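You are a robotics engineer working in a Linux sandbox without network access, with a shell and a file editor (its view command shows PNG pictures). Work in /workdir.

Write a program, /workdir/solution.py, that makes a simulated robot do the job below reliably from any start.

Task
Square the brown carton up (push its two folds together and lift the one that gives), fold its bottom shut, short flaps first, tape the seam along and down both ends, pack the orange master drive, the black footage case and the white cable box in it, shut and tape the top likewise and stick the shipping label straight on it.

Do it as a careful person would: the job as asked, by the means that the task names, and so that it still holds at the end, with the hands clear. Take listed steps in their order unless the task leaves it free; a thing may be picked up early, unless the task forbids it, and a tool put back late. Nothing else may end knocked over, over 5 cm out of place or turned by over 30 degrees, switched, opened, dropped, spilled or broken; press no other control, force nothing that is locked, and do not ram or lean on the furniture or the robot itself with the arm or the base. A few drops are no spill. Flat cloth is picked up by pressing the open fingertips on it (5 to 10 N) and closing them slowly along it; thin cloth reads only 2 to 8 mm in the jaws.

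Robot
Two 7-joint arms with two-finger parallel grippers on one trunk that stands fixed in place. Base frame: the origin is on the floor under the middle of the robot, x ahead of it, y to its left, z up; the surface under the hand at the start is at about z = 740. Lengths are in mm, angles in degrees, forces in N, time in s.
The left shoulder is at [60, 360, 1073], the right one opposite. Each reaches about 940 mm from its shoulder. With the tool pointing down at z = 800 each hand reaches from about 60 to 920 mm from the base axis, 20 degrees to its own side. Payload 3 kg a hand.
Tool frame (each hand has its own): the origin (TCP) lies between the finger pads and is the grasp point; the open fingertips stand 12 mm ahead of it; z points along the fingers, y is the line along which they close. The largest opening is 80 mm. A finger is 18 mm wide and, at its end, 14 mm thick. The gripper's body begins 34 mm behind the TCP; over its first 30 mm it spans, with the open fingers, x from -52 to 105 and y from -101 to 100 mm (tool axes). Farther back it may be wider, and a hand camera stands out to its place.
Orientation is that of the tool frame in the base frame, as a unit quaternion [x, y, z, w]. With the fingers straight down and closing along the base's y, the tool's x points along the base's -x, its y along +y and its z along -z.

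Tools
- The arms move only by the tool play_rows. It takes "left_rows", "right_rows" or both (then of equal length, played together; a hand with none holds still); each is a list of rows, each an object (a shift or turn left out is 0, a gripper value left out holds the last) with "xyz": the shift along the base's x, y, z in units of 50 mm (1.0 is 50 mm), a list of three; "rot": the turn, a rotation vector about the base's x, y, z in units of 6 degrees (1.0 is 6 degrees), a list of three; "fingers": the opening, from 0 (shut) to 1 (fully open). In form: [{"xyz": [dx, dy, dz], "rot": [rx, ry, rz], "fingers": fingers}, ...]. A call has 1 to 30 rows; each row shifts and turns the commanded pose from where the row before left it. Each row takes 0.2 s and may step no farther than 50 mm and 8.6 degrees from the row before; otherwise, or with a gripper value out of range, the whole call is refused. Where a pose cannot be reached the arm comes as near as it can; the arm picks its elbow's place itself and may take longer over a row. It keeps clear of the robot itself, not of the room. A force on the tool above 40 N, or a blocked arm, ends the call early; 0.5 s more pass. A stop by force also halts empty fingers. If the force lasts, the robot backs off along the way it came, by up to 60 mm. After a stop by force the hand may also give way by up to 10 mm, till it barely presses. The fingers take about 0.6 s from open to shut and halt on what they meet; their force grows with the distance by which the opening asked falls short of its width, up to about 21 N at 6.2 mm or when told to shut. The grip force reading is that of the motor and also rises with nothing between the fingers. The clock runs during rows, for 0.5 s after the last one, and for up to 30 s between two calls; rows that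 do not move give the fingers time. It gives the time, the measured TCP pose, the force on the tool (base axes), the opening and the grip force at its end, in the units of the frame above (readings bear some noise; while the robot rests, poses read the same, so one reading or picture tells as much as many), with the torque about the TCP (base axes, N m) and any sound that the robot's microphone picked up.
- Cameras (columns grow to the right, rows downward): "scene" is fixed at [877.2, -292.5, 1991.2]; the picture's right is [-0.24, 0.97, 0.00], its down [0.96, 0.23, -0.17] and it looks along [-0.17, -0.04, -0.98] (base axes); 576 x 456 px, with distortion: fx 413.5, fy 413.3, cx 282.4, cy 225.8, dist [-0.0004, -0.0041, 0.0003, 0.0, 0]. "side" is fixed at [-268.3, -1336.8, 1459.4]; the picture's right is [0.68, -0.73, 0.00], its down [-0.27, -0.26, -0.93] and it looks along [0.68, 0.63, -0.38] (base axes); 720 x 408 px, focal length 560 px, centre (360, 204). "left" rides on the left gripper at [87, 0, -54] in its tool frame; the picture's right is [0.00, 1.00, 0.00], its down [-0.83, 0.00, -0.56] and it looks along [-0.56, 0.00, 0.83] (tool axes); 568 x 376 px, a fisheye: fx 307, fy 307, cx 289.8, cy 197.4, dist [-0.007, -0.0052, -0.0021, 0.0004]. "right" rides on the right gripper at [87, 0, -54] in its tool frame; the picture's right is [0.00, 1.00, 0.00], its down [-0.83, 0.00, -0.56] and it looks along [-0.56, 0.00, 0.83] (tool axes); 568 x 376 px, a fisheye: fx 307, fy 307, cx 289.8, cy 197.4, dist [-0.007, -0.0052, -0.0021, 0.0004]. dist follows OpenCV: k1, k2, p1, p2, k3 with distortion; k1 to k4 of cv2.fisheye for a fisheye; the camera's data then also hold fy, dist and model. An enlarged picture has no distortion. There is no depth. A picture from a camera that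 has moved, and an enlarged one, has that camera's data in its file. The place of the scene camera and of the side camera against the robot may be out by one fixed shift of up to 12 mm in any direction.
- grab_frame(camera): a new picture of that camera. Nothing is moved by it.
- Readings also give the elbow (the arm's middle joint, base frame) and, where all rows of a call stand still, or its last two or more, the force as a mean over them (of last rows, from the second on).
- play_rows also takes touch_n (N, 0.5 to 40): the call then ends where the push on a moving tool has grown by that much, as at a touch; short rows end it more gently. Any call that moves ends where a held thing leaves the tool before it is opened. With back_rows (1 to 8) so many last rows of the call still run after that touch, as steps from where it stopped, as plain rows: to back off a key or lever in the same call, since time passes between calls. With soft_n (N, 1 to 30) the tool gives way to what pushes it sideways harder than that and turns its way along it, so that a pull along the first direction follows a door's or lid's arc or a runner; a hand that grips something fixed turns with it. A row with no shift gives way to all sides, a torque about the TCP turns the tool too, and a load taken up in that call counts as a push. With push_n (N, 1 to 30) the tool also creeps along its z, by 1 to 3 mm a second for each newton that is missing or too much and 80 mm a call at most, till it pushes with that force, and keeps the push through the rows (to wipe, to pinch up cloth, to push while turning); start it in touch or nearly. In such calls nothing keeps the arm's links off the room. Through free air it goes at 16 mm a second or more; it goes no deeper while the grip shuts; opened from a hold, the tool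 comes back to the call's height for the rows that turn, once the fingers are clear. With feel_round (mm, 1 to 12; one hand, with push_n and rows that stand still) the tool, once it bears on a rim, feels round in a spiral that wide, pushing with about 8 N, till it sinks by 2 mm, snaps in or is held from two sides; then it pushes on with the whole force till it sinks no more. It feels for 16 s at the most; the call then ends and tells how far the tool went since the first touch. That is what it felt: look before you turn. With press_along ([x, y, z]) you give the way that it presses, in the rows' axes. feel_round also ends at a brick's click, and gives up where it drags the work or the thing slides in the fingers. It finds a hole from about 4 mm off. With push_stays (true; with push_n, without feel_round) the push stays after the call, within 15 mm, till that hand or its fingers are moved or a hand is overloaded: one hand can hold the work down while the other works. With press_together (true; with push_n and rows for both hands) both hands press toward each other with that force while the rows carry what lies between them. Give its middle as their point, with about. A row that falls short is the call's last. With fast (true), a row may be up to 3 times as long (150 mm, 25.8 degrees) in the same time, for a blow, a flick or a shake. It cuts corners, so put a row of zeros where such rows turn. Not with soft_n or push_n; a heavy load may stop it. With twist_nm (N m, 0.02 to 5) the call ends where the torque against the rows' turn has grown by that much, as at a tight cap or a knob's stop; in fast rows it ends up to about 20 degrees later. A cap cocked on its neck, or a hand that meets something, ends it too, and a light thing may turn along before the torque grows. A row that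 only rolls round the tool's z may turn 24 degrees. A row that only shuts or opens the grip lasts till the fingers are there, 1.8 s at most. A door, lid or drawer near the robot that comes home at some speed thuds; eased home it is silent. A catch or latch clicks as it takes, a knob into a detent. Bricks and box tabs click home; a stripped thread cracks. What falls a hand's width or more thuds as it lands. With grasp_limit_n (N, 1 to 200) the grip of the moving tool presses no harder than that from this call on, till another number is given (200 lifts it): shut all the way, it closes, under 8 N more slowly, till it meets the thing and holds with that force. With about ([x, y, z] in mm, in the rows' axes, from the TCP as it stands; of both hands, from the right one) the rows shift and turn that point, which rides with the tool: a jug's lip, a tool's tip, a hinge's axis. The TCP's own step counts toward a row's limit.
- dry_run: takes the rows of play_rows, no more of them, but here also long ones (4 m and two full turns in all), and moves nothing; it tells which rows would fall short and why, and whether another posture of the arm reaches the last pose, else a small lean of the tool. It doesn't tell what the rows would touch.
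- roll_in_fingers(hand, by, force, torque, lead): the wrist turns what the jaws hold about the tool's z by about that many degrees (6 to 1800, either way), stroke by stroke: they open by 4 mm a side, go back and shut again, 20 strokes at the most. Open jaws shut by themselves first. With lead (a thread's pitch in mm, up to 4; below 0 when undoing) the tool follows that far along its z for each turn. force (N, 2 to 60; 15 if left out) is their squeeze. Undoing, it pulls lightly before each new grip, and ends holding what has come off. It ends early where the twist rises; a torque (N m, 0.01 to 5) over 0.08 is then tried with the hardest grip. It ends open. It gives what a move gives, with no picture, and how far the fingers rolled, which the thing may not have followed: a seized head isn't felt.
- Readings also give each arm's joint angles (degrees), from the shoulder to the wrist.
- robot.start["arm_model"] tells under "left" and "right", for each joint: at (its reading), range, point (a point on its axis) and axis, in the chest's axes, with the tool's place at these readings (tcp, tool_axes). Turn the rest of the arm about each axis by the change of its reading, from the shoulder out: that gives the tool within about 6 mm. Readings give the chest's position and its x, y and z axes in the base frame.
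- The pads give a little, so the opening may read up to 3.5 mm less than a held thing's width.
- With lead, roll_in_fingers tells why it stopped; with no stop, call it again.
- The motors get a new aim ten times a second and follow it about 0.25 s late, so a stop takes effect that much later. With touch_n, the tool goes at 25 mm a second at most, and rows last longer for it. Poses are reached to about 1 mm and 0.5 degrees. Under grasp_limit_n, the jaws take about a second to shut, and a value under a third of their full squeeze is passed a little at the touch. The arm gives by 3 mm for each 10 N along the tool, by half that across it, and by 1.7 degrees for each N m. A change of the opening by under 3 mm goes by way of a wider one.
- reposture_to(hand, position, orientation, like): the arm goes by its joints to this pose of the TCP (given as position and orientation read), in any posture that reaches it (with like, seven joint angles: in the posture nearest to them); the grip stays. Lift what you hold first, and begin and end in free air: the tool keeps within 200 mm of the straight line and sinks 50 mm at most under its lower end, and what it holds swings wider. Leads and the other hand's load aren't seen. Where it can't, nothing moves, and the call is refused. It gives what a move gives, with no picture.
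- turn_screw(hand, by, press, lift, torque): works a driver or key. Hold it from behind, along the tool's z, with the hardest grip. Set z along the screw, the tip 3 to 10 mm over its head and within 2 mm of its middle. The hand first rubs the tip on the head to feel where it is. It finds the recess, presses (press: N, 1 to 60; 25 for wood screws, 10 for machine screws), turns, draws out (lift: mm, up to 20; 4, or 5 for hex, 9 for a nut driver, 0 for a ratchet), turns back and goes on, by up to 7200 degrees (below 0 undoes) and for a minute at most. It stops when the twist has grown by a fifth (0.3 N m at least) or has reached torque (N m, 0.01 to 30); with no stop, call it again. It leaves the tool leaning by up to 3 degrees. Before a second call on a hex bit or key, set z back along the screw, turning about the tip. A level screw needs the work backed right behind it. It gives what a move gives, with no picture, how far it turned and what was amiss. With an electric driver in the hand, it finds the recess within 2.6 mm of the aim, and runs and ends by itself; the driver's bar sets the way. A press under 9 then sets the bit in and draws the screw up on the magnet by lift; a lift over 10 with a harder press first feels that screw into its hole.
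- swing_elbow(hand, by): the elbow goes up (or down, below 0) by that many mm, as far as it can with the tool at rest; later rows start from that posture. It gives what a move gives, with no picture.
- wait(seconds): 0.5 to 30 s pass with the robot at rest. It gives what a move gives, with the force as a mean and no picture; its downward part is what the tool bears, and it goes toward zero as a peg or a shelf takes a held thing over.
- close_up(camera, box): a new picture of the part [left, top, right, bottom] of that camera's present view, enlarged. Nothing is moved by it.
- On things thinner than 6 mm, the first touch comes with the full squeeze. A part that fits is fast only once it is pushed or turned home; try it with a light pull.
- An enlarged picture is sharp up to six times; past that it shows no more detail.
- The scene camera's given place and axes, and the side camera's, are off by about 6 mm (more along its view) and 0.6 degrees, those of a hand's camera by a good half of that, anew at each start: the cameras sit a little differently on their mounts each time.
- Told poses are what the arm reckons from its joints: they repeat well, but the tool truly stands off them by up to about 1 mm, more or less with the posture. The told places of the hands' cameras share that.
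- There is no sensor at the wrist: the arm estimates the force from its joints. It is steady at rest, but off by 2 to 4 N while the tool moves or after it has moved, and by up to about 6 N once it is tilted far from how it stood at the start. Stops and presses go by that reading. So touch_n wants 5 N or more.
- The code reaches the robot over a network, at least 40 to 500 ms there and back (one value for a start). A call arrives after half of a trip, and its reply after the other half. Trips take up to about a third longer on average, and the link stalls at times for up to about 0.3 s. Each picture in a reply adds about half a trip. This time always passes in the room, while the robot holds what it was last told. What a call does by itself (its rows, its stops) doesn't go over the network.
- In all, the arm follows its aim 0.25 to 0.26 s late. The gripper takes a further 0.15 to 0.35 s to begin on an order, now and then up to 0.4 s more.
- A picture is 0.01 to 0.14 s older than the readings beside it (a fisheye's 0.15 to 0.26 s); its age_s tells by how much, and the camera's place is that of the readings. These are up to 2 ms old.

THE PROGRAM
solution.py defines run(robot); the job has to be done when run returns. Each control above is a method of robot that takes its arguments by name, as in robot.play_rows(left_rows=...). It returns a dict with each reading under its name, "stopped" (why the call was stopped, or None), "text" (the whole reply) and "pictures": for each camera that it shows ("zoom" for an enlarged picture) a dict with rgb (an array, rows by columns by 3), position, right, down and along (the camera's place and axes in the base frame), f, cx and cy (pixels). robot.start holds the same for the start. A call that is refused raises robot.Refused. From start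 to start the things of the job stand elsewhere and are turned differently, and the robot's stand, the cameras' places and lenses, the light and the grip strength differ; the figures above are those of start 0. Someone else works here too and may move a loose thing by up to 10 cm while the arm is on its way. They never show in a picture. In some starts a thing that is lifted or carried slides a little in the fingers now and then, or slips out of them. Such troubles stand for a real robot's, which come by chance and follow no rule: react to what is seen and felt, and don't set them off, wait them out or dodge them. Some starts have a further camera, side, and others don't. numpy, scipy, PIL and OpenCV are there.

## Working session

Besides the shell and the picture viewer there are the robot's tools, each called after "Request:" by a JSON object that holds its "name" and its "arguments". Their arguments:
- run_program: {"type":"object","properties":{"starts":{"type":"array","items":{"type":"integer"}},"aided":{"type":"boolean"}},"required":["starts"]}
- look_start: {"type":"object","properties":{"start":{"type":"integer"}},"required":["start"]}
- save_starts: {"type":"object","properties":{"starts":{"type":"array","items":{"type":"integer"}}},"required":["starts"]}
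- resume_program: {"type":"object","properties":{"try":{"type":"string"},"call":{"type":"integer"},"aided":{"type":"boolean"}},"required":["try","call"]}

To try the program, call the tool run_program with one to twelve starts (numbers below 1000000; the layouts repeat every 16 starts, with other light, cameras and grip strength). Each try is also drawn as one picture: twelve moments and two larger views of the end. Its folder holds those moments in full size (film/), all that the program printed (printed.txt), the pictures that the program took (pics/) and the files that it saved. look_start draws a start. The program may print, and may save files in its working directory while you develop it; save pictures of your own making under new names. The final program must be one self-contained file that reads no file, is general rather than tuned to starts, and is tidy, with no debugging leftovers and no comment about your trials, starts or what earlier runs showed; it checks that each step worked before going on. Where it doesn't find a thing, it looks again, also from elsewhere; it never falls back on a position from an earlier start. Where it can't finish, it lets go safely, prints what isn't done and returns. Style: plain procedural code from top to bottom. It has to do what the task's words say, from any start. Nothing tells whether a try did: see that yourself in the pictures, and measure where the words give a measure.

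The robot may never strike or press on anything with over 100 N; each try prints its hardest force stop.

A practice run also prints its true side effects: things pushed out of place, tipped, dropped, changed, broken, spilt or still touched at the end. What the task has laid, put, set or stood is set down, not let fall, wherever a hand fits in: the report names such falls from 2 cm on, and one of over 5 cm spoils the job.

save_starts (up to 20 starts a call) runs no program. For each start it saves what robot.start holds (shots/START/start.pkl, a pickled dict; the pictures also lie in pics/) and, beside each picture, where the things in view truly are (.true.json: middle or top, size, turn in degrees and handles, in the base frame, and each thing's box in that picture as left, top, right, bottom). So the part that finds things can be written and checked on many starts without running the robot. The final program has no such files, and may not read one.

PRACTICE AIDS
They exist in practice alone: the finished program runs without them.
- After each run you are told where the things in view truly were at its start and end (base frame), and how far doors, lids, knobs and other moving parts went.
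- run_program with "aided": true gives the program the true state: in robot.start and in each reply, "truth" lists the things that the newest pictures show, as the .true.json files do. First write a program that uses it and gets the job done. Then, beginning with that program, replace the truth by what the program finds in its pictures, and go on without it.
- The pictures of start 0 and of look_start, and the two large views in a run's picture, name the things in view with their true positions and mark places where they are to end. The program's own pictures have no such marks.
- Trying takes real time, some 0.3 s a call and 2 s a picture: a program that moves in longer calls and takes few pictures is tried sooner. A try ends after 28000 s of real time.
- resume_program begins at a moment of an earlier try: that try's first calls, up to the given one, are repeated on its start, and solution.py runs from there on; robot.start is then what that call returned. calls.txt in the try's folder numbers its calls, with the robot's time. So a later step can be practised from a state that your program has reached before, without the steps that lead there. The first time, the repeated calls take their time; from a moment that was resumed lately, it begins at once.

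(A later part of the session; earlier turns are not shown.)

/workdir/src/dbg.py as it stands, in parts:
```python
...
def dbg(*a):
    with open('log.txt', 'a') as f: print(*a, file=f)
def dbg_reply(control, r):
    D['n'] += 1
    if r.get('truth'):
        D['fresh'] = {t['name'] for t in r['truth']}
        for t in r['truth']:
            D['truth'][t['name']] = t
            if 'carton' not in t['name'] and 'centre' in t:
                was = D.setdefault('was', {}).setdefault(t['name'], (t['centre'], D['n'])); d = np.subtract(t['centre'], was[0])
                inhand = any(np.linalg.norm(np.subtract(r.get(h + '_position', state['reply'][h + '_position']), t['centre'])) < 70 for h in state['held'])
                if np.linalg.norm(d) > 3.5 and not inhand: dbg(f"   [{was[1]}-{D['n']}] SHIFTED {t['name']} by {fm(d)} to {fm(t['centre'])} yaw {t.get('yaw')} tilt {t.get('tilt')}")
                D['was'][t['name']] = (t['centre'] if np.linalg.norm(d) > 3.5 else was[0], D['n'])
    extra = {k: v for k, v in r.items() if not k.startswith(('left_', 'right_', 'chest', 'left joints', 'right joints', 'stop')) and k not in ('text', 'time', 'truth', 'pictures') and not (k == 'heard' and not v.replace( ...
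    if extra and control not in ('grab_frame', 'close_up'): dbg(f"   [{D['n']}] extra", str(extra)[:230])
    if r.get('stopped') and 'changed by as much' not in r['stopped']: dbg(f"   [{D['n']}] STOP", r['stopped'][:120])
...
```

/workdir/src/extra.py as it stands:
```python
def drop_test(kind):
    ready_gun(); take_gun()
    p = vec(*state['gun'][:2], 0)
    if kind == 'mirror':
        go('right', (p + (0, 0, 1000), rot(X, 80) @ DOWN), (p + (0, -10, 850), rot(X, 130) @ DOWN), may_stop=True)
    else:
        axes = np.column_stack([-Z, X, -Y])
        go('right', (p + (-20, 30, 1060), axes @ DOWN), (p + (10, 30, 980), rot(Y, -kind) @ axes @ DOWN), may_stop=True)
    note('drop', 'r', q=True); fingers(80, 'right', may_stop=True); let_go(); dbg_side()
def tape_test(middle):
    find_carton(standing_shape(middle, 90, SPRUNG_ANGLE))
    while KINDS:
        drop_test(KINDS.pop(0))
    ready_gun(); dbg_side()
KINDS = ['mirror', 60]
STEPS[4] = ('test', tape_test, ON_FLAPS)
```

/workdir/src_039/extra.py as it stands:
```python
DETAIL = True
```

```bash
cd /workdir && cat src/e_carton.py
```

```text
# ---------------------------------------------------------------- squaring the carton up

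def work_spot():
    """Where on the mat both arms reach the carton well, its seam pointing at the right shoulder."""
    x, y = state['mat'][:2]
    x, y = np.clip(595, x - 85, x + 70), np.clip(-270, y - 20, y + 25)
    return vec(x, y, np.degrees(np.arctan2(y - SHOULDER['right'][1], x - SHOULDER['right'][0])))


def taping_spot(middle):
    """Where the level tape gun passes the right shoulder, and the hand that holds it is above the table or off its edge."""
    x = np.clip(590, state['mat'][0] - 85, state['mat'][0] + (95 if middle == ON_FLAPS else -35))
    return vec(x, np.interp(x, (460, 610), (-335, -260)), np.interp(x, (560, 610), (22, 10)))


def lengthwise():
    """The carton's spot with x along its long walls, away from the robot."""
    return vec(*state['carton'][:2], wrap(state['carton'][2], 180))


def crosswise():
    """The carton's spot with x along its short walls, away from the robot."""
    return vec(*state['carton'][:2], wrap(state['carton'][2] + 90, 180))


def flat_route():
    """Spots on the flat carton's way to where both hands have room at its folds: first off its neighbours, then round."""
    def room(spot):
        hands = fold_hands(spot + (0, 0, 90), 1.6, -7)
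        points = np.vstack([hand_points(hands['left'], 0), hand_points(hands['right'], 20), rim_points(spot, *FLAT_SIZE)])
        return min(clearance(points, fixtures()), 5), min(clearance(points, item_blocks()), 6)

    start, mat = state['carton'], state['mat']
    offset = np.r_[within(mat, (*start[:2], 0))[:2] + 20, start[2] + 90 - mat[2]]
    if np.all(np.abs(offset) < (40, 35, 6)) and min(room(start)) > 2:
        return [start]
    end = max((vec(*at(mat, (x, y, 0))[:2], mat[2] - 90) for x in (-25, -40, -10) for y in (-15, -25, -5, -35)), key=room)
    if np.all(np.abs(end - start) < 4):
        return [start]
    middle = vec((start[0] + end[0]) / 2, mat[1] - 14 if abs(end[2] - start[2]) > 10 else end[1], start[2])
    return [start, *np.linspace(middle, end, 9)]


def drag_flat_carton(route):
    """Presses the flat carton with both hands and slides it along the route."""
    line = rot(Z, -(route[0][2] + route[-1][2]) / 2) @ Y

    def hands(spot, heights):
        yaw = (spot[2] - (route[0][2] + route[-1][2]) / 2) / 2
        return {hand: by_tips(at(spot, 105 * s * line + heights[hand] * Z), rot(Z, yaw) @ rot(X, -12 * s) @ rot(Z, -90 * s) @ DOWN)
                for hand, s in SIDE.items()}

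    heights = dict.fromkeys(SIDE, MAT + 22)
    move(gate(*SIDE), raised(hands(route[0], heights), 200), raised(hands(route[0], heights), 30), grip=20)
    check_unmoved('carton')
    move(hands(route[0], heights), step=10)
    for hand in SIDE:
        require(touch(hand, -22 * Z), 'the flat carton was not felt')
        heights[hand] = measured(hand)[0][2] - 14
    move(*(hands(spot, heights) for spot in route), step=12)
    note('dragged')  #D
    move(raised(hands(route[-1], heights), 200))


def fold_hands(spot, angle, squeeze, slide=0, tip=1.6, lean=8, press=0):
    """The hands on the two folds, with the lower short wall raised to the angle and the lower long wall to tip."""
    hinge = vec(-25, HALF_SHORT - HALF_LONG + slide, MAT)
    left = hinge + 2 * HALF_LONG * vec(0, cos(tip), sin(tip)) + (0, -squeeze, -2.6)
    right = hinge + (2 * HALF_SHORT - press) * vec(0, -cos(angle), sin(angle)) + (0, squeeze, 4.2)
    stop, hook = rot(X, -lean) @ rot(Z, -90) @ DOWN, rot(X, 10.4 + tip) @ DOWN
    return {'left': pose_at(spot, left - stop @ (-9, 0, 11), stop),
            'right': pose_at(spot, right - hook @ (0, -10, 8), hook)}


def open_carton():
    """Pushes the two folds together, lifts the one that gives, and bends the corners past square so that they stay."""
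    spot, lifts = crosswise(), dict.fromkeys(SIDE, 0.0)
    slide = state['mat'][1] - 110 - spot[1]

    def hands(*arguments, **named):
        return {hand: moved(pose, lifts[hand] * Z) for hand, pose in fold_hands(spot, *arguments, **named).items()}

    beside = hands(1.6, -7)
    move(gate(*SIDE), raised(beside, 200), raised(beside, 40), grip={'left': 0, 'right': 20})
    check_unmoved('carton')
    move(raised(beside, 5), step=10)
    for hand, gap in (('left', 1.3), ('right', 0.6)):
        touch(hand, -9 * Z, step=0.6, push=5)
        lifts[hand] = np.clip(measured(hand)[0][2] - beside[hand][0][2], -2.5, 1) + gap
    note(f'touched {fm(list(lifts.values()), 1)}')  #D
    move(hands(1.6, -7), hands(1.6, 0), hands(2, 8), step=1.5)
    note('pushed')  #D
    move(*(hands(*stage) for stage in ((4, 8), (6, 7), (10, 5), (16, 3), (25, 1.5), (40, 0.5, 0, 2), (55, 0.5, 0, 2.6))), step=5)
    note('55')  #D
    free = force('right')[2]
    stages = ((56, 4, 12), (62, 8, 25), (72, 13, 36), (82, 17, 44), (88, 17, 45))
    move(*(hands(angle, 0.5, slide, tip, lean) for angle, tip, lean in stages), step=7, turn=3)
    move(hands(88, 0.5, slide, 16, 43, 1), step=1.5)
    note('88')  #D
    upright = force('right')[2] - free > 3
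    shift('left', 15 * Y, step=2, may_stop=True)
    shift('left', vec(-40, 60, 200))
    require(upright, 'the carton did not open')
    bends = ((95, 1), (108, 0.5), (120, 0), (130, 0), (115, 0), (100, 0), (85, 0), (100, 0), (115, 0), (130, 0))
    returns = [(angle, -1) for angle in range(118, 60, -12)]
    go('right', *(hands(angle, 0, slide, 0, press=press)['right'] for angle, press in bends), step=7)
    note('130')  #D
    go('right', *(hands(angle, 0, slide, 0, press=press)['right'] for angle, press in returns), step=8)
    shift('right', vec(0, -30, 10), step=5)
    shift('right', 120 * Z)
    state['carton'] = vec(*at(spot, (0, HALF_SHORT + slide, 0))[:2], state['carton'][2])


def square_up():
    for _ in range(6):
        find_label()
        find_gun()
        find_items()
        find_flat_carton()
        route = flat_route()
        fold = (*at(route[-1], (-FLAT_SIZE[0] / 2 - 14, -25, 0))[:2], route[-1][2])
        needed = [(spot, *FLAT_SIZE, MAT + 13) for spot in route[1:]] + [(fold, 26, 30, MAT + 13)]
        if items_on(needed):
            move_item_aside(items_on(needed)[0], needed, [(route[0], *FLAT_SIZE, MAT + 13)])
        elif len(route) > 1:
            drag_flat_carton(route)
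        else:
            open_carton()
            find_carton(lying_shape)
            return require(state['skew'] > -20, 'the carton fell flat again')
    raise Unfinished('the flat carton could not be laid ready')


# ---------------------------------------------------------------- turning the carton

def roll(start, end, half_gap, heights, pitch, hold, angle=90):
    """Squeezes the carton between both hands and turns it forward by the angle while it goes from spot to spot.

    heights are those of the walls' middle before, during and after; hold is where the hands bear on the walls.
    """
    def hands(part, height, gap):
        turn = rot(Y, angle * part)
        return {hand: pose_at(start + (end - start) * part, height * Z + turn @ (hold + s * (half_gap + CARD + 14.7 + gap) * Y),
                              turn @ rot(Y, pitch) @ rot(X, -65 * s) @ rot(Z, 90 * s) @ DOWN) for hand, s in SIDE.items()}

    before, during, after = heights
    if measured('left')[0][1] > 600:
        outside = hands(0, 1060, 120)
        move(gate(*SIDE), step=49, grip=80)
        reposture('left', outside['left'], (25, 35, 10, 100, 90, 45, 5))
        reposture('right', outside['right'], (-12, 30, -17, 110, 60, 92, -10))
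        check_unmoved('carton')
    move(hands(0, before + 60, 45), hands(0, before, 35), hands(0, before, 10), step=25)
    free = force('left') - force('right')
    note('beside', q=True)  #D
    move(hands(0, before, -3.5), step=3)
    note('squeezed')  #D
    move(hands(0, before + 25, -3.5), hands(0.25, during, -3.5), hands(0.5, during, -3.5), hands(0.75, during, -3.5),
         hands(1, after + 25, -3.5), hands(1, after + 6, -3.5), step=12, turn=4)
    note('rolled', q=True)  #D
    held = (force('left') - force('right') - free)[1] > 4
    move(hands(1, after, -3.5), hands(1, after, 8), step=3)
    move(hands(1, after + 55, 14), hands(0.5, after + 70, 50), step=20)
    state['carton'] = vec(*end[:2], state['carton'][2] + end[2] - start[2])
    require(held, 'the carton slipped from between the hands')


def leave_sideways():
    """Takes both hands from the carton's sides up past its flaps."""
    move({hand: (vec(*state['aim'][hand][0][:2], 1050) + (-90, 50 * s, 0), state['aim'][hand][1]) for hand, s in SIDE.items()},
         may_stop=True)


def stand_bottom_up():
    find_carton(lying_shape)
    start = vec(*at(state['carton'], HALF_SHORT * cos(LYING_ANGLE + state['skew']) * X)[:2], crosswise()[2])
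    roll(start, work_spot(), HALF_LONG, (ON_LONG_WALL - 2, 930, ON_FLAPS), -45, 30 * Z)
    leave_sideways()
    find_carton(standing_shape(ON_FLAPS))


def turn_over():
    """Rolls the carton forward onto a short wall, and from there onto its taped bottom."""
    def bottom_is_up():
        dbg(f'   face {np.median(tape_contrast(look(), seam_places(ON_FLAPS + LONG_CREASE), X)):.2f}')  #D
        return np.median(tape_contrast(look(), seam_places(ON_FLAPS + LONG_CREASE), X)) > 0.05

    state['carton'], spot = lengthwise(), work_spot()
    spot[1] = min(spot[1], state['mat'][1] + 5)
    if find_carton(standing_shape(ON_BOTTOM), upended_shape):
        if 'upended' in state['begun'] and not bottom_is_up():
            return
        state['begun'].add('upended')
        roll(lengthwise(), spot * (1, 1, 0) + (25, 0, 0), HALF_SHORT, (ON_FLAPS, 945, ON_SHORT_WALL), -45, 0 * Z)
    roll(lengthwise(), spot, HALF_SHORT, (ON_SHORT_WALL, 895, ON_BOTTOM), -62, -30 * X)
    leave_sideways()
    require(find_carton(standing_shape(ON_BOTTOM), upended_shape) and not bottom_is_up(), 'the carton is not open at the top')


def slide_carton(middle, target):
    """Pinches an upright long flap and leads the carton to the target spot."""
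    start = vec(*state['carton'][:2], wrap(state['carton'][2] + 35, 180) - 35)
    edge = middle + LONG_CREASE + FLAP

    def pinch(spot, height):
        return pose_at(spot, (0, -HALF_SHORT - CARD / 2, edge + height), DOWN)

    move(gate('right'), {'right': pinch(start, 60)}, step=49, grip=50)
    check_unmoved('carton')
    go('right', pinch(start, -20), step=15)
    fingers(0, 'right')
    note('pinched', 'r')  #D
    require(1 < opening('right') < 8, 'the flap is not between the fingers')
    go('right', *(pinch(spot, -19) for spot in np.linspace(start, target, 9)), step=12, turn=5)
    note('slid', 'r')  #D
    fingers(50, 'right')
    go('right', pinch(target, 60))
    state['carton'] = np.array(target)


# ---------------------------------------------------------------- folding

def fold_short_flaps(middle):
    """Folds both short flaps in at once, and on past level by closing the fingers, so that they stay down."""
    spot = crosswise()

    def hands(angle, radius, gap=-2):
        poses = {}
        for hand, s in SIDE.items():
            rotation = rot(X, -15 * s) @ DOWN
            point, normal = flap_point(s, HALF_LONG, middle + SHORT_CREASE, angle, radius, gap)
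            corner = min((rotation @ (0, -s * y, 12) for y in (40, 54)), key=normal.dot)
            poses[hand] = pose_at(spot, point + 29 * X - corner, rotation)
        return poses

    move(gate(*SIDE), raised(hands(0, 62, 20), 90), step=49, grip=80)
    check_unmoved('carton')
    move(hands(0, 62, 15), step=20)
    move(*(hands(angle, 62) for angle in (0, 20, 40, 60, 74)), step=8)
    for _ in range(2):
        move(*(hands(angle, 50) for angle in (90, 110, 125)), step=8)
        fingers(15, *SIDE, may_stop=True)
        note('bent')  #D
        fingers(80, *SIDE, may_stop=True)
        move(*(hands(angle, 50, 0) for angle in (110, 90, 72)), step=8, grip=80)
    move(raised(hands(72, 50, 0), 110), step=20)


def fold_long_flaps(middle):
    """Folds both long flaps shut at once, a few times over to weaken their creases."""
    spot = lengthwise()

    def hands(angle, radius=62, gap=-3):
        poses = {}
        for hand, s in SIDE.items():
            rotation = rot(X, -30 * s) @ rot(Z, -90 * s) @ DOWN
            point, normal = flap_point(s, HALF_SHORT, middle + LONG_CREASE, angle, radius, gap)
            poses[hand] = pose_at(spot, *by_tips(point + normal * 9 * abs(normal @ rotation[:, 0]), rotation))
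        return poses

    move(gate(*SIDE), raised(hands(0, gap=30), 90), step=49, grip=80)
    check_unmoved('carton')
    move(hands(0, gap=20), step=20)
    move(hands(0, 65), hands(20, 65), step=5)
    note('20')  #D
    for _ in range(3):
        move(*(hands(angle) for angle in (40, 60, 75, 90)), step=7)
        if _ == 2: note('90')  #D
        move(*(hands(angle, gap=0) for angle in (75, 60, 40)), step=10)
    move(raised(hands(20, gap=30), 60))


def fold_shut(middle):
    all_up, short_in, all_in = standing_shape(middle), standing_shape(middle, 90), standing_shape(middle, 90, SPRUNG_ANGLE)
    across = work_spot() - (0, 0, 90)
    find_carton(all_up, short_in)
    if not near(state['carton'], across, 50, 15):
        slide_carton(middle, across)
        find_carton(all_up, short_in)
    fold_short_flaps(middle)
    require(find_carton(short_in, all_up), 'the short flaps did not stay down')
    slide_carton(middle, taping_spot(middle))
    find_carton(short_in)
    fold_long_flaps(middle)
    require(find_carton(all_in, short_in), 'the long flaps did not stay folded')
```

```bash
cd /workdir && cat src/f_tape.py src/g_pack.py src/h_label.py
```

```text
# ---------------------------------------------------------------- taping

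def fetch_gun(stance):
    """Carries a dropped gun back to its place. One that stands on edge is taken by the roll and tipped over there."""
    start, end = state['gun'], state['gun place']
    blocks = fixtures()[:2] + item_blocks() + [carton_block(state['carton'])]
    centre, back, width, leans = GUN_Z * Z, 0, 23, (0, -10, 10)
    if stance[1]:
        centre, back, width, leans = gun_points(stance, ROLL), ROLL_RADIUS - 22, ROLL_WIDTH + 4, range(-30, 31, 15)
        roll, yaw = (ROLL, end[2] + 15) if stance == ON_ROLL else (-10 * X, end[2] + 180)
        end = vec(*at((*at(end, roll)[:2], yaw), (-centre[0], ROLL_RADIUS + 10, 0))[:2], yaw)

    def hold(spot, turn, lean, tilt=0):
        rotation, pivot = rot(Y, lean) @ rot(Z, turn) @ DOWN, vec(0, -ROLL_WIDTH / 2, MAT)
        position = pivot + rot(X, tilt) @ (centre - back * rotation[:, 2] - pivot) + (ground(spot) - MAT) * Z
        return pose_at(spot, position, rot(X, tilt) @ rotation)

    def merit(how):
        position, rotation = hold(start, *how)
        stretch = np.linalg.norm((position - 210 * rotation[:, 2])[:2] - SHOULDER['right'])
        return (min(clearance(hand_points((position, rotation), width + 26), blocks), 12) - max(stretch - 740, 0) / 3
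                - sum(max(abs(wrap(spot[2] + how[0] + 25)) - 140, 0) for spot in (start, end)) - abs(how[1]) / 10)

    turn, lean = max(((turn, lean) for turn in (0, -180) for lean in leans), key=merit)
    dbg('fetch', stance, turn, lean, round(merit((turn, lean))))  #D
    start, end = (vec(*spot[:2], wrap(spot[2] + turn + 25) - 25 - turn) for spot in (start, end))
    first, last = hold(start, turn, lean), hold(end, turn, lean, 45 * bool(stance[1]))
    way = [hold(spot, turn, lean) for spot in np.linspace(start, end, 5)]
    way = [(vec(*position[:2], 1030 + 2.5 * back), rotation) for position, rotation in way]
    move(gate('right'), step=49, grip=width + 26)
    go('right', (vec(500, -520, 1120), rot(Z, (start[2] + turn) / 2) @ DOWN), way[0], may_stop=True)
    go('right', moved(first, 50 * Z))
    go('right', first, step=10)
    grasp('right', 'tape gun', width, width + 26)
    go('right', way[0], step=25, may_stop=True)
    go('right', *way[1:], moved(last, 150 * Z), moved(last, 20 * Z), step=25, turn=6)
    touch('right', -20 * Z, step=1.5)
    note('set', 'r', q=True)  #D
    fingers(width + 26, 'right')
    del state['held']['right']
    go('right', moved(last, -45 * last[1][:, 2]), step=5)
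    shift('right', 200 * Z)


def flip_gun():
    """Lets the upturned gun hang from the end of its handle, turns it round and lays it down on its other side."""
    length = ROLLER[0] + ROLLER_RADIUS + 100

    def hold(angle, yaw, lift=0):
        position = vec(length * (1 - cos(angle)) - 100, 0, MAT + lift + length * sin(angle) + (GUN_Z - MAT) * cos(angle))
        return pose_at(state['gun'], position, rot(Y, -0.3 * angle) @ rot(Z, yaw) @ DOWN)

    move(gate('right'), *({'right': hold(0, *stage)} for stage in ((-90, 330), (-180, 280), (-180, 50))), grip=46)
    go('right', hold(0, -180), step=10)
    fingers(0, 'right', grasp_limit_n=9)
    note('end', 'r', q=True)  #D
    go('right', *(hold(angle, -180) for angle in range(15, 91, 15)), hold(90, -180, 30), step=15)
    note('hangs', 'r', q=True); dbg_side()  #D
    go('right', hold(90, -90, 30), hold(90, 0, 30), hold(90, 0, 20), step=10)
    touch('right', -22 * Z, step=1.5, push=5)
    note('stands', 'r', q=True); dbg_side()  #D
    go('right', *(hold(angle, 0) for angle in range(80, -1, -10)), step=12)
    note('lies', 'r', q=True)  #D
    fingers(46, 'right', grasp_limit_n=200)
    shift('right', 200 * Z)


def ready_gun():
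    """Finds the tape gun. If it was dropped, lays it as it lay before."""
    for _ in range(6):
        stance = find_gun()
        if 'tape gun' not in state['lifted']:
            state['gun place'] = state['gun']
        offset = state['gun'] - state['gun place']
        if stance[1] or np.linalg.norm(offset[:2]) > 25 or abs(wrap(offset[2])) > 10:
            fetch_gun(stance)
        elif stance == UPSIDE_DOWN:
            flip_gun()
        else:
            return state['lifted'].discard('tape gun')
    raise Unfinished('the tape gun could not be laid ready')


def take_gun():
    """Grasps the handle with one finger up against the roll, which keeps the gun from turning in the jaws."""
    def on_handle(x, height=0):
        return pose_at(state['gun'], (x, 0, GUN_Z + height), DOWN)

    move(gate('right'), {'right': on_handle(-3, 200)}, {'right': on_handle(-3, 50)}, grip=46)
    check_unmoved('tape gun')
    go('right', on_handle(-3), step=12)
    fingers(28, 'right')
    go('right', on_handle(GUN_GRIP + 3), step=2)
    grasp('right', 'tape gun', 23, 46)
    state['held']['right']['pose'] = pose_at(state['gun place'], (GUN_GRIP - 1, 0, GUN_Z), DOWN)
    state['lifted'].add('tape gun')
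    dbg_gun()  #D
    position, rotation = on_handle(GUN_GRIP, 120)
    go('right', (position, rotation), (vec(540, position[1], GUN_Z + 330), rotation), step=30)


def run_tape(spot, top):
    """Holds the long flaps shut with the left hand, and rolls tape up the far end, along the seam and down the near end."""
    end, along, reach = HALF_LONG + CARD, rot(Z, spot[2]) @ X, ROLLER - GUN_GRIP * X
    on_both = pose_at(spot, *by_tips(vec(-68, 0, top + 4.5), rot(Z, -35) @ rot(Y, -30) @ DOWN))
    on_one = pose_at(spot, *by_tips(vec(0, 70, top + 4), rot(X, -26) @ rot(Z, -90) @ DOWN))

    def gun_pose(x, z, lean, y=-5):
        """The pose that has the roller's axle at x along the seam and z above the top, the handle leaning toward the robot."""
        axes = rot(Y, -lean) @ np.column_stack([-Z, X, -Y])
        return pose_at(spot, vec(x, y, top + z) - axes @ reach, axes @ DOWN)

    def roller(*stages, **options):
        if DETAIL: return dbg_roller(stages, options, gun_pose, spot, top, reach)  #D
        go('right', *(gun_pose(*stage) for stage in stages), **options)

    move(gate('left'), step=49, grip=76)
    reposture('left', moved(on_both, 150 * Z), (45, 30, 10, 85, -35, 45, 55))
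    go('left', moved(on_both, 70 * Z))
    check_unmoved('carton')
    go('left', moved(on_both, -8.5 * Z), step=6)
    note('held', 'l', q=True)  #D
    take_gun()

    roller((-20, 70, 0, -180), (60, 50, 0), (end + 10, 35, 0), (end + 32, 10, -4), (end + 24, -44, -4), step=25, turn=6)
    state['heard'] = ''
    for depth in (7, 14, 22, 32):
        roller((end - depth, -44, -4), (end - depth, -35, -4), step=3)
        if 'rip' in state['heard']:
            break
    note(f'pressed {depth}', q=True)  #D
    require('rip' in state['heard'], 'the tape did not take on the far end')
    roller((end - depth, -14, -4), (end + 8, -6, -2), step=4)
    roller((end + 13, 6, 12), (end + 12, 9, 30), (end, 16, 35), step=4, turn=4)
    downward = pressing('right', -Z, 9)
    roller((end - 14, 7, 35), step=4)
    roller((70, 7, 30), (15, 10, 12), step=6, **downward)
    note('mid')  #D
    reach[0] += measured('right')[0][2] - gun_pose(15, ROLLER_RADIUS, 12)[0][2]

    go('left', moved(on_both, 40 * Z), moved(on_both, rot(Z, spot[2]) @ (-20, 90, 50)), moved(on_one, 25 * Z), step=25)
    go('left', moved(on_one, -8 * Z), step=3)
    note(f'side reach {reach[0]:.1f}', q=True)  #D
    roller((-40, 8, 30), (10 - end, 7, 45), step=6, turn=3, **downward)
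    note(f"top {downward['push_n']:.0f}", 'r')  #D
    roller((-end - 6, 13, 55), (-end - 16, 5, 66), (-end - 20, -5, 88), (-end - 22, -10, 100), step=10, turn=4)
    note('near', q=True)  #D
    inward = pressing('right', along, 7)
    rest = measured('right')[0][2] - gun_pose(0, -44, 100)[0][2]
    for stroke, step in ((2, 0.25), (rest, 4)):
        n = len(state['heard'])  #D
        shift('right', -stroke * Z, step=step, **inward)
        note(f"down {inward['push_n']:.0f} {rest:.0f} " + state['heard'][n:], 'r'); dbg_gun()  #D
    state['aim']['right'] = measured('right')
    state['begun'].add('tape')
    wall = (measured('right')[0] - gun_pose(0, -45, 100)[0]) @ along

    dbg('heard', state['heard'].replace('rip', 'r').replace(', ', ''))  #D
    state['heard'] = ''
    roller((wall - 1, -45, 87), (wall - 1, -45, 73), (wall, -45, 60), step=10, turn=4)
    for depth, lean in ((2, 45), (4, 38), (6, 30)):
        if 'snap' not in state['heard']:
            roller((wall + depth, -45, lean), step=10, turn=4)
            note(f'cut {lean} wall {wall + end:.1f}', 'r')  #D
    roller((wall - 35, -46, 40), step=6)
    roller((wall - 40, 40, 28), (-100, 30, 0, -220), step=30, turn=6)
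    dbg('rips', state['heard'].count('rip'), 'snaps', state['heard'].count('snap'))  #D
    shift('left', vec(0, 40, 100))
    put_back('right')
    state['lifted'].discard('tape gun')


def is_taped(top):
    """Looks with the right hand's camera whether the tape runs all along the seam and down both ends."""
    def view_from(x, height, yaw, point, radius):
        pose = pose_at(spot, (x, 0, top + height), rot(Z, yaw) @ DOWN)
        go('right', moved(pose, 60 * Z), pose, step=49, grip=80, may_stop=True)
        view = look_closer(look('right'), at(spot, point), radius)
        shift('right', 60 * Z, may_stop=True)
        return view

    spot, contrasts = lengthwise(), []
    along = tape_contrast(look(), seam_places(top), X)
    move(gate('right'), step=49)
    if along.min() < 0.1:
        along = np.maximum(along, tape_contrast(view_from(-60, 170, 0, top * Z, 130), seam_places(top), X))
    for end in (-1, 1):
        place = vec(end * (HALF_LONG + CARD), 0, top - 28)
        contrasts += [*tape_contrast(view_from(150 * end, 30, -75 * (end + 1), place, 70), [place], Z)]
    dbg(f'   tape end -1 {contrasts[0]:.2f} along {along.min():.2f}\n   tape end 1 {contrasts[1]:.2f}')  #D
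    return min(*along, *contrasts) > 0.05


def tape_seam(middle):
    top, shapes = middle + LONG_CREASE + CARD / 2, [standing_shape(middle, 90, angle) for angle in (90, SPRUNG_ANGLE)]
    find_carton(*shapes)
    ready_gun()
    if 'tape' in state['begun'] and is_taped(top):
        return
    if not near(state['carton'], taping_spot(middle), 15, 6):
        park()
        roll(lengthwise(), taping_spot(middle), HALF_SHORT, (middle, middle + 25, middle), 0, 30 * Z, angle=0)
        leave_sideways()
        find_carton(*shapes)
    park()
    run_tape(lengthwise(), top)
    find_carton(*shapes)
    require(is_taped(top), 'the tape does not run along the seam and down both ends')

# ---------------------------------------------------------------- packing

def holding(spot, top):
    """The left hand's pose on an item whose top is at that height. Its lean keeps the wrist above the carton's flaps."""
    return pose_at(spot, (10, 0, top - 1), rot(Y, 6) @ DOWN)


def item_grasp(name, spot, blocks):
    """The room that the better of the two grasps across an item's width leaves the hand, and that grasp."""
    _, width, height = ITEMS[name]['size']
    poses = [holding((*spot[:2], yaw), ground(spot) + height)
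             for yaw in wrap(spot[2] + 60, 180) - 60 + np.array([0, 180, -180]) if -165 < yaw < 65]
    return max(((min(clearance(hand_points(pose, width + 18), blocks), 15), pose) for pose in poses), key=lambda way: way[0])


def check_item(name):
    """Raises unless the left hand's camera shows the item at its spot, or a second search has borne that spot out."""
    spot = state['items'][name]
    match = likeness(name, look('left'), spot, item_top(name, spot), 10)
    dbg(f'   hand sees {match:.2f}')  #D
    if match < 0.56 and not near(spot, state['doubted'], 4, 4):
        state['doubted'] = spot
        raise Unfinished(f'the {name} is not where it was found')


def overhead(pose):
    """The upright hand above the pose, high enough to carry an item over the flaps."""
    return vec(*pose[0][:2], CARRY_Z), pose[1] @ rot(Y, -4)


def carry_item(name, start, *way):
    """Picks an item up, takes it along the way and sets it down by feel at the way's end."""
    width = ITEMS[name]['size'][1]
    move(gate('left'), *({'left': pose} for pose in (overhead(start), moved(start, 65 * Z), moved(start, 60 * Z))), grip=width + 18)
    check_item(name)
    go('left', start, step=10)
    grasp('left', name, width, width + 12)
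    state['lifted'].add(name)
    go('left', overhead(start), way[0], step=30, turn=6)
    note('over', 'l', q=True)  #D
    check_unmoved('carton')
    go('left', *way[1:-1], moved(way[-1], 14 * Z), step=9)
    note('low', 'l', q=True)  #D
    touch('left', -16 * Z, step=1)
    note('down', 'l')  #D
    fingers(width + 12, 'left')
    del state['held']['left']
    shift('left', 30 * Z, step=8)
    go('left', *way[-2::-1], step=15)


def drag_item(name, end, blocks):
    """Presses on an item with the shut fingers and slides it to the end spot."""
    start, height = state['items'][name], ITEMS[name]['size'][2]

    def press(spot, yaw, lean):
        return by_tips(at(spot, (ground(spot) + height + 9 * abs(sin(lean))) * Z), rot(Z, yaw) @ rot(Y, lean) @ DOWN)

    yaw, lean = max(((yaw, lean) for lean in (0, -12, 20, 35) for yaw in (0, -30, 30, -60, -90, 60, -120, -150)),
                    key=lambda how: min(15, *(clearance(hand_points(press(spot, *how), 0), blocks) for spot in np.linspace(start, end, 3))))
    dbg('drag', name, start, end, yaw, lean)  #D
    first = press(start, yaw, lean)
    move(gate('left'), *({'left': moved(first, height * Z)} for height in (200, 75, 70)), grip=0)
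    check_item(name)
    go('left', moved(first, 7 * Z), step=12)
    require(touch('left', -14 * Z, step=0.8, push=5), f'the {name} was not felt')
    level = (measured('left')[0][2] - first[0][2] - 1.5) * Z
    go('left', *(moved(press(spot, yaw, lean), level) for spot in np.linspace(start, end, 5)), step=8)
    note('dragged', 'l')  #D
    shift('left', 200 * Z)


def move_item_aside(name, keep_off, standing=()):
    """Takes an item to the nearest place that is off the blocks and leaves room to grasp it; drags it if it is hemmed in."""
    start, (length, width, _) = state['items'][name], ITEMS[name]['size']
    blocks = obstacles(name) + list(standing)
    free, pose = item_grasp(name, start, blocks)

    def release(end):
        return moved(pose, vec(*(end - start)[:2], ground(end) - ground(start)))

    def room(end):
        rim = rim_points(end, length, width)
        if not on_table(rim - 15 * X).all() or np.linalg.norm(end[:2] - SHOULDER['left']) > 720:
            return -999
        at_end = min(item_grasp(name, end, blocks + keep_off)[0], clearance(rim, blocks + keep_off) - 5, 18)
        if free > 4:
            return min(at_end, clearance(hand_points(release(end), width + 18), blocks))
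        on_the_way = min(clearance(rim_points(spot, length, width), blocks) for spot in np.linspace(start, end, 5)[1:])
        return at_end + 3 * min(item_grasp(name, end, blocks)[0] - 10, on_the_way, 5) - 20 * max(ground(end) - ground(start), 0)

    end = max((start + (distance * cos(angle), distance * sin(angle), 0)
               for distance in range(25, 400 if free > 4 else 180, 20) for angle in range(0, 360, 20)), key=room)
    dbg('spot', name, start, end, round(free), round(room(end)))  #D
    if free > 4:
        carry_item(name, pose, overhead(release(end)), release(end))
    else:
        drag_item(name, end, blocks)
    state['items'][name] = end


def items_on(blocks):
    return [name for name, spot in state['items'].items() if clearance(rim_points(spot, *ITEMS[name]['size'][:2]), blocks) < 3]


def carton_block(spot):
    return spot, 2 * (HALF_LONG + CARD), 2 * (HALF_SHORT + CARD), ON_BOTTOM + LONG_CREASE + FLAP


def packing_spot():
    """The spot on the mat, nearest to the work spot, where the left hand reaches the carton's floor."""
    def merit(spot):
        room = clearance(rim_points(*carton_block(spot)[:3]), fixtures())
        return min(room, 40) - 3 * max(np.linalg.norm(spot[:2] - SHOULDER['left']) - 735, 0) - np.linalg.norm(spot - work_spot()) / 20

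    return max((vec(*at(state['mat'], (x, y, 0))[:2], 32) for x in range(-75, 70, 5) for y in range(-30, 120, 5)), key=merit)


def stack_base():
    return MAT + CARD + sum(item['size'][2] for name, item in ITEMS.items() if name not in state['items'])


def way_in(name):
    """The left hand's poses from above the carton down to the item's place on the stack."""
    spot = lengthwise()
    release = holding((*at(spot, -12 * Y)[:2], spot[2] - 90), stack_base() + ITEMS[name]['size'][2])
    entry = overhead(moved(release, rot(Z, spot[2]) @ (0, -5, 0)))
    return entry, moved(entry, -130 * Z), release


def is_packed(name):
    """Looks whether more of the carton's floor than before shows the item's colour: orange, or else none."""
    go('left', way_in(name)[0], step=49, may_stop=True)
    floor = [(x, y, MAT + 30) for x in range(-118, 119, 2) for y in range(-84, 85, 2)]
    colours = sample(look('left'), 'saturated', at(state['carton'], floor))
    colours -= np.median(colours)
    areas = 4 * vec(np.sum(colours > 0.33), np.sum(colours < -0.17))
    dbg('   inside', areas - state['contents'])  #D
    packed = (areas - state['contents'])[0 if ITEMS[name]['tone'] == 'warm' else 1] > 800
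    if packed:
        state['contents'] = areas
        del state['items'][name]
    return packed


def pack_item(name):
    """Stacks an item in the middle of the carton, where the short flaps swing clear of it."""
    target = packing_spot()
    if 'carry' in state['begun']:
        find_carton(standing_shape(ON_BOTTOM))
        move(gate('left'), {'left': moved(way_in(name)[0], 60 * Z)}, step=49, may_stop=True)
        if is_packed(name):
            return
    for _ in range(7):
        find_carton(standing_shape(ON_BOTTOM))
        find_label()
        find_items()
        spot = lengthwise()
        arrived = near(spot, target, 10, 8)
        route = [carton_block(step) for step in np.linspace(spot, target, 1 if arrived else 4)]
        free, pose = item_grasp(name, state['items'][name], obstacles(name) + route[-1:])
        in_the_way = ([] if arrived else items_on(route)) + ([] if free > 4 else [name])
        if in_the_way:
            move_item_aside(in_the_way[0], route, route[:1])
        elif not arrived:
            slide_carton(ON_BOTTOM, target)
        else:
            state['begun'].add('carry')
            carry_item(name, pose, *way_in(name))
            return require(is_packed(name), f'the {name} does not show in the carton')
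    raise Unfinished(f'there is no room to grasp the {name}')

# ---------------------------------------------------------------- labelling

LABEL_GRIP = rot(Y, -90) @ rot(Z, -90) @ DOWN


def label_pose(spot, x, y, z, pitch, in_hand=(-4, 0, 0)):
    """The left hand's pose that has the label's near edge at (x, y, z) of the spot and the label pitched down ahead."""
    axes = rot(Y, pitch) @ rot(Z, -in_hand[2])
    return pose_at(spot, vec(x, y, z) - axes @ (*in_hand[:2], 0), axes @ LABEL_GRIP)


def carry_label(*poses, **options):
    """Paper is too thin for the hand to feel surely, so a stop for its loss is passed over, and a look decides."""
    for pose in poses:
        require(any(go('left', pose, may_stop=True, **options) for _ in range(4)), 'the left hand was stopped')


def held_label_shape(droop):
    """The label in the fingers: its tab is held flat, and the rest hangs from it by the angle."""
    length, width = LABEL_SIZE
    crease, rest = (LABEL_TAB - length / 2) * X, length - LABEL_TAB
    return [crease + (block(rest, width, 0) + rest / 2 * X) @ rot(Y, droop).T, crease + block(LABEL_TAB, width, 0) - LABEL_TAB / 2 * X]


def take_label():
    """Pinches the label's free end and peels it off the feeder. Gives the spot of its near edge in the fingers."""
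    find_label()
    spot, edge = state['label'], -LABEL_SIZE[0] / 2
    move(gate('left'), step=49, grip=24)
    reposture('left', label_pose(spot, edge - 40, 0, LABEL_Z + 170, 45), (29, 35, -1, 111, -109, 21, 41))
    go('left', label_pose(spot, edge - 35, 0, LABEL_Z + 14, 45), step=25)
    go('left', label_pose(spot, edge - 10, 0, LABEL_Z + 9, 45), label_pose(spot, edge + 8, 0, LABEL_Z + 9, 45), step=5)
    note('under', 'l', q=True)  #D
    go('left', label_pose(spot, edge + LABEL_TAB * (1 - cos(45)), 0, LABEL_Z + LABEL_TAB * sin(45), 45), step=3, grip=14)
    grasp('left', 'label', 1, 24)
    dbg_label()  #D
    carry_label(label_pose(spot, edge - 40, 0, LABEL_Z + 75, 45), label_pose(spot, edge - 105, 0, LABEL_Z + 115, 30), step=8)
    note('peeled', 'l', q=True)  #D
    position, rotation = measured('left')
    axes = rotation @ LABEL_GRIP.T
    view = look_closer(look(), position + 53 * axes[:, 0], 110)
    view = dict(view, position=(view['position'] - position) @ axes, axes=axes.T @ view['axes'])
    guesses = [(53 * cos(yaw), 53 * sin(yaw), yaw, droop) for yaw in range(-20, 21, 4) for droop in (10, 20, 30)]
    seen, contrast = fit_outline(view, 'bright', held_label_shape, guesses, (4, 1.5))
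    dbg('in hand', seen, contrast); dbg_label()  #D
    require(contrast > 0.15, 'the label is not in the hand')
    return (*at(seen, edge * X)[:2], seen[2])


def lay_label(spot, top):
    """Lays the label on the spot, far end first, and pins that end with the right hand while the left one lets go."""
    in_hand, far, rest = take_label(), LABEL_SIZE[0] / 2, LABEL_SIZE[0] - LABEL_TAB

    def held(slope, pitch, back=0, up=0):
        """The label's far end on the carton, its tab pitched and the rest sloping by these angles."""
        return label_pose(spot, far - rest * cos(slope) - LABEL_TAB * cos(pitch) - back, 0,
                          top + rest * sin(slope) + LABEL_TAB * sin(pitch) + up, pitch, in_hand)

    carry_label(held(45, 30, up=50), step=20)
    check_unmoved('carton')
    carry_label(held(45, 30, up=8), step=20)
    carry_label(held(45, 30), held(30, 37), held(15, 44), held(0, 50), step=3, turn=2)
    note('laid', 'l', q=True); dbg_label()  #D
    pin = pose_at(spot, *by_tips(vec(far - 14, -15, top + 7), rot(Y, 10) @ rot(X, 45) @ rot(Z, -90) @ DOWN))
    move(gate('right'), {'right': moved(pin, vec(0, -80, 80))}, {'right': moved(pin, 15 * Z)}, grip=0)
    go('right', moved(pin, -3 * Z), step=3)
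    note('tacked'); dbg_label()  #D
    carry_label(held(0, 50), grip=9)
    del state['held']['left']
    carry_label(held(0, 50, 20, 20), step=2)
    note('released'); dbg_label()  #D
    shift('left', vec(-20, 70, 100), may_stop=True)
    shift('right', 70 * Z)
    move(gate('left'), step=49, may_stop=True)


def press_label(spot, top):
    """Presses the label down with the right hand's fingertips, from end to end."""
    def dab(x, height):
        return pose_at(spot, *by_tips(vec(x, 0, top + height), DOWN))

    places = np.linspace(1, -1, 7) * (LABEL_SIZE[0] / 2 - 12)
    go('right', dab(places[0], 50), dab(places[0], 12), grip=30)
    go('right', *(dab(x, height) for x in places for height in (8, -3.5, -3.5, -3.5, 8)), step=4)
    shift('right', 150 * Z)


def stick_label():
    """Sticks the label lengthwise on one top flap, beside the seam and where the left wrist passes the right shoulder."""
    def place():
        spot = lengthwise()
        return vec(*at(spot, (np.clip(505 - taping_spot(ON_BOTTOM)[0], 0, 45), 43, 0))[:2], spot[2])

    shut, top = standing_shape(ON_BOTTOM, 90, 90), ON_BOTTOM + LONG_CREASE + CARD / 2
    find_carton(shut)
    lay_label(place(), top)
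    press_label(place(), top)
    find_carton(shut)
    view = look_closer(look(), at(place(), top * Z), 100)
    match, turn = max((likeness('label', view, place() + (0, 0, turn), top, 30), turn) for turn in range(-20, 21))
    dbg('label match', round(match, 2), turn); dbg_label()  #D
    require(match > 0.5 and abs(turn) < 6, 'the label is not straight on the carton')
```

```bash
cd /workdir && cp src/extra.py dev/extra_drop.py && rm src/extra.py && python3 - <<'E'
import re
s=open('src/dbg.py').read()
s=s.replace("'right joints', 'stop'))","'right joints', 'stop', 'hardest press'))")
open('src/dbg.py','w').write(s)
E
./mk.sh 99 && cat tools/sum.sh tools/new.sh
```

```text
#!/bin/bash
# sum.sh [run number] [extra grep]: troubles and last step of each start of a run
cd /workdir; n=${1:-$(ls runs | sort -V | tail -1 | cut -d_ -f1)}
for d in $(ls -d runs/${n}_* | sort -V); do echo "## $d $(grep '^==' $d/log.txt | tail -1)"; grep -E "STOP|CRASH|RETRY|extra \{'[^h]|thud|crack${2:+|$2}" $d/log.txt | cut -c1-210; done; date +%T
#!/bin/bash
# new.sh : compact log of the newest try, and its side*.jpg in pics/m.png
cd /workdir; d=$(ls -d runs/* | sort -V | tail -1); echo $d
grep -v SHIFTED $d/log.txt | sed -E 's/ (bb|bt|fb|ft|lb|lt|rb|rt|rw)-?[0-9]+//g; s/; the commanded pose.*//' | cut -c1-${1:-200}
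ls $d/side*.jpg >/dev/null 2>&1 && python3 tools/mont.py pics/m.png 4 x0.55 $d/side*.jpg; date +%T
```

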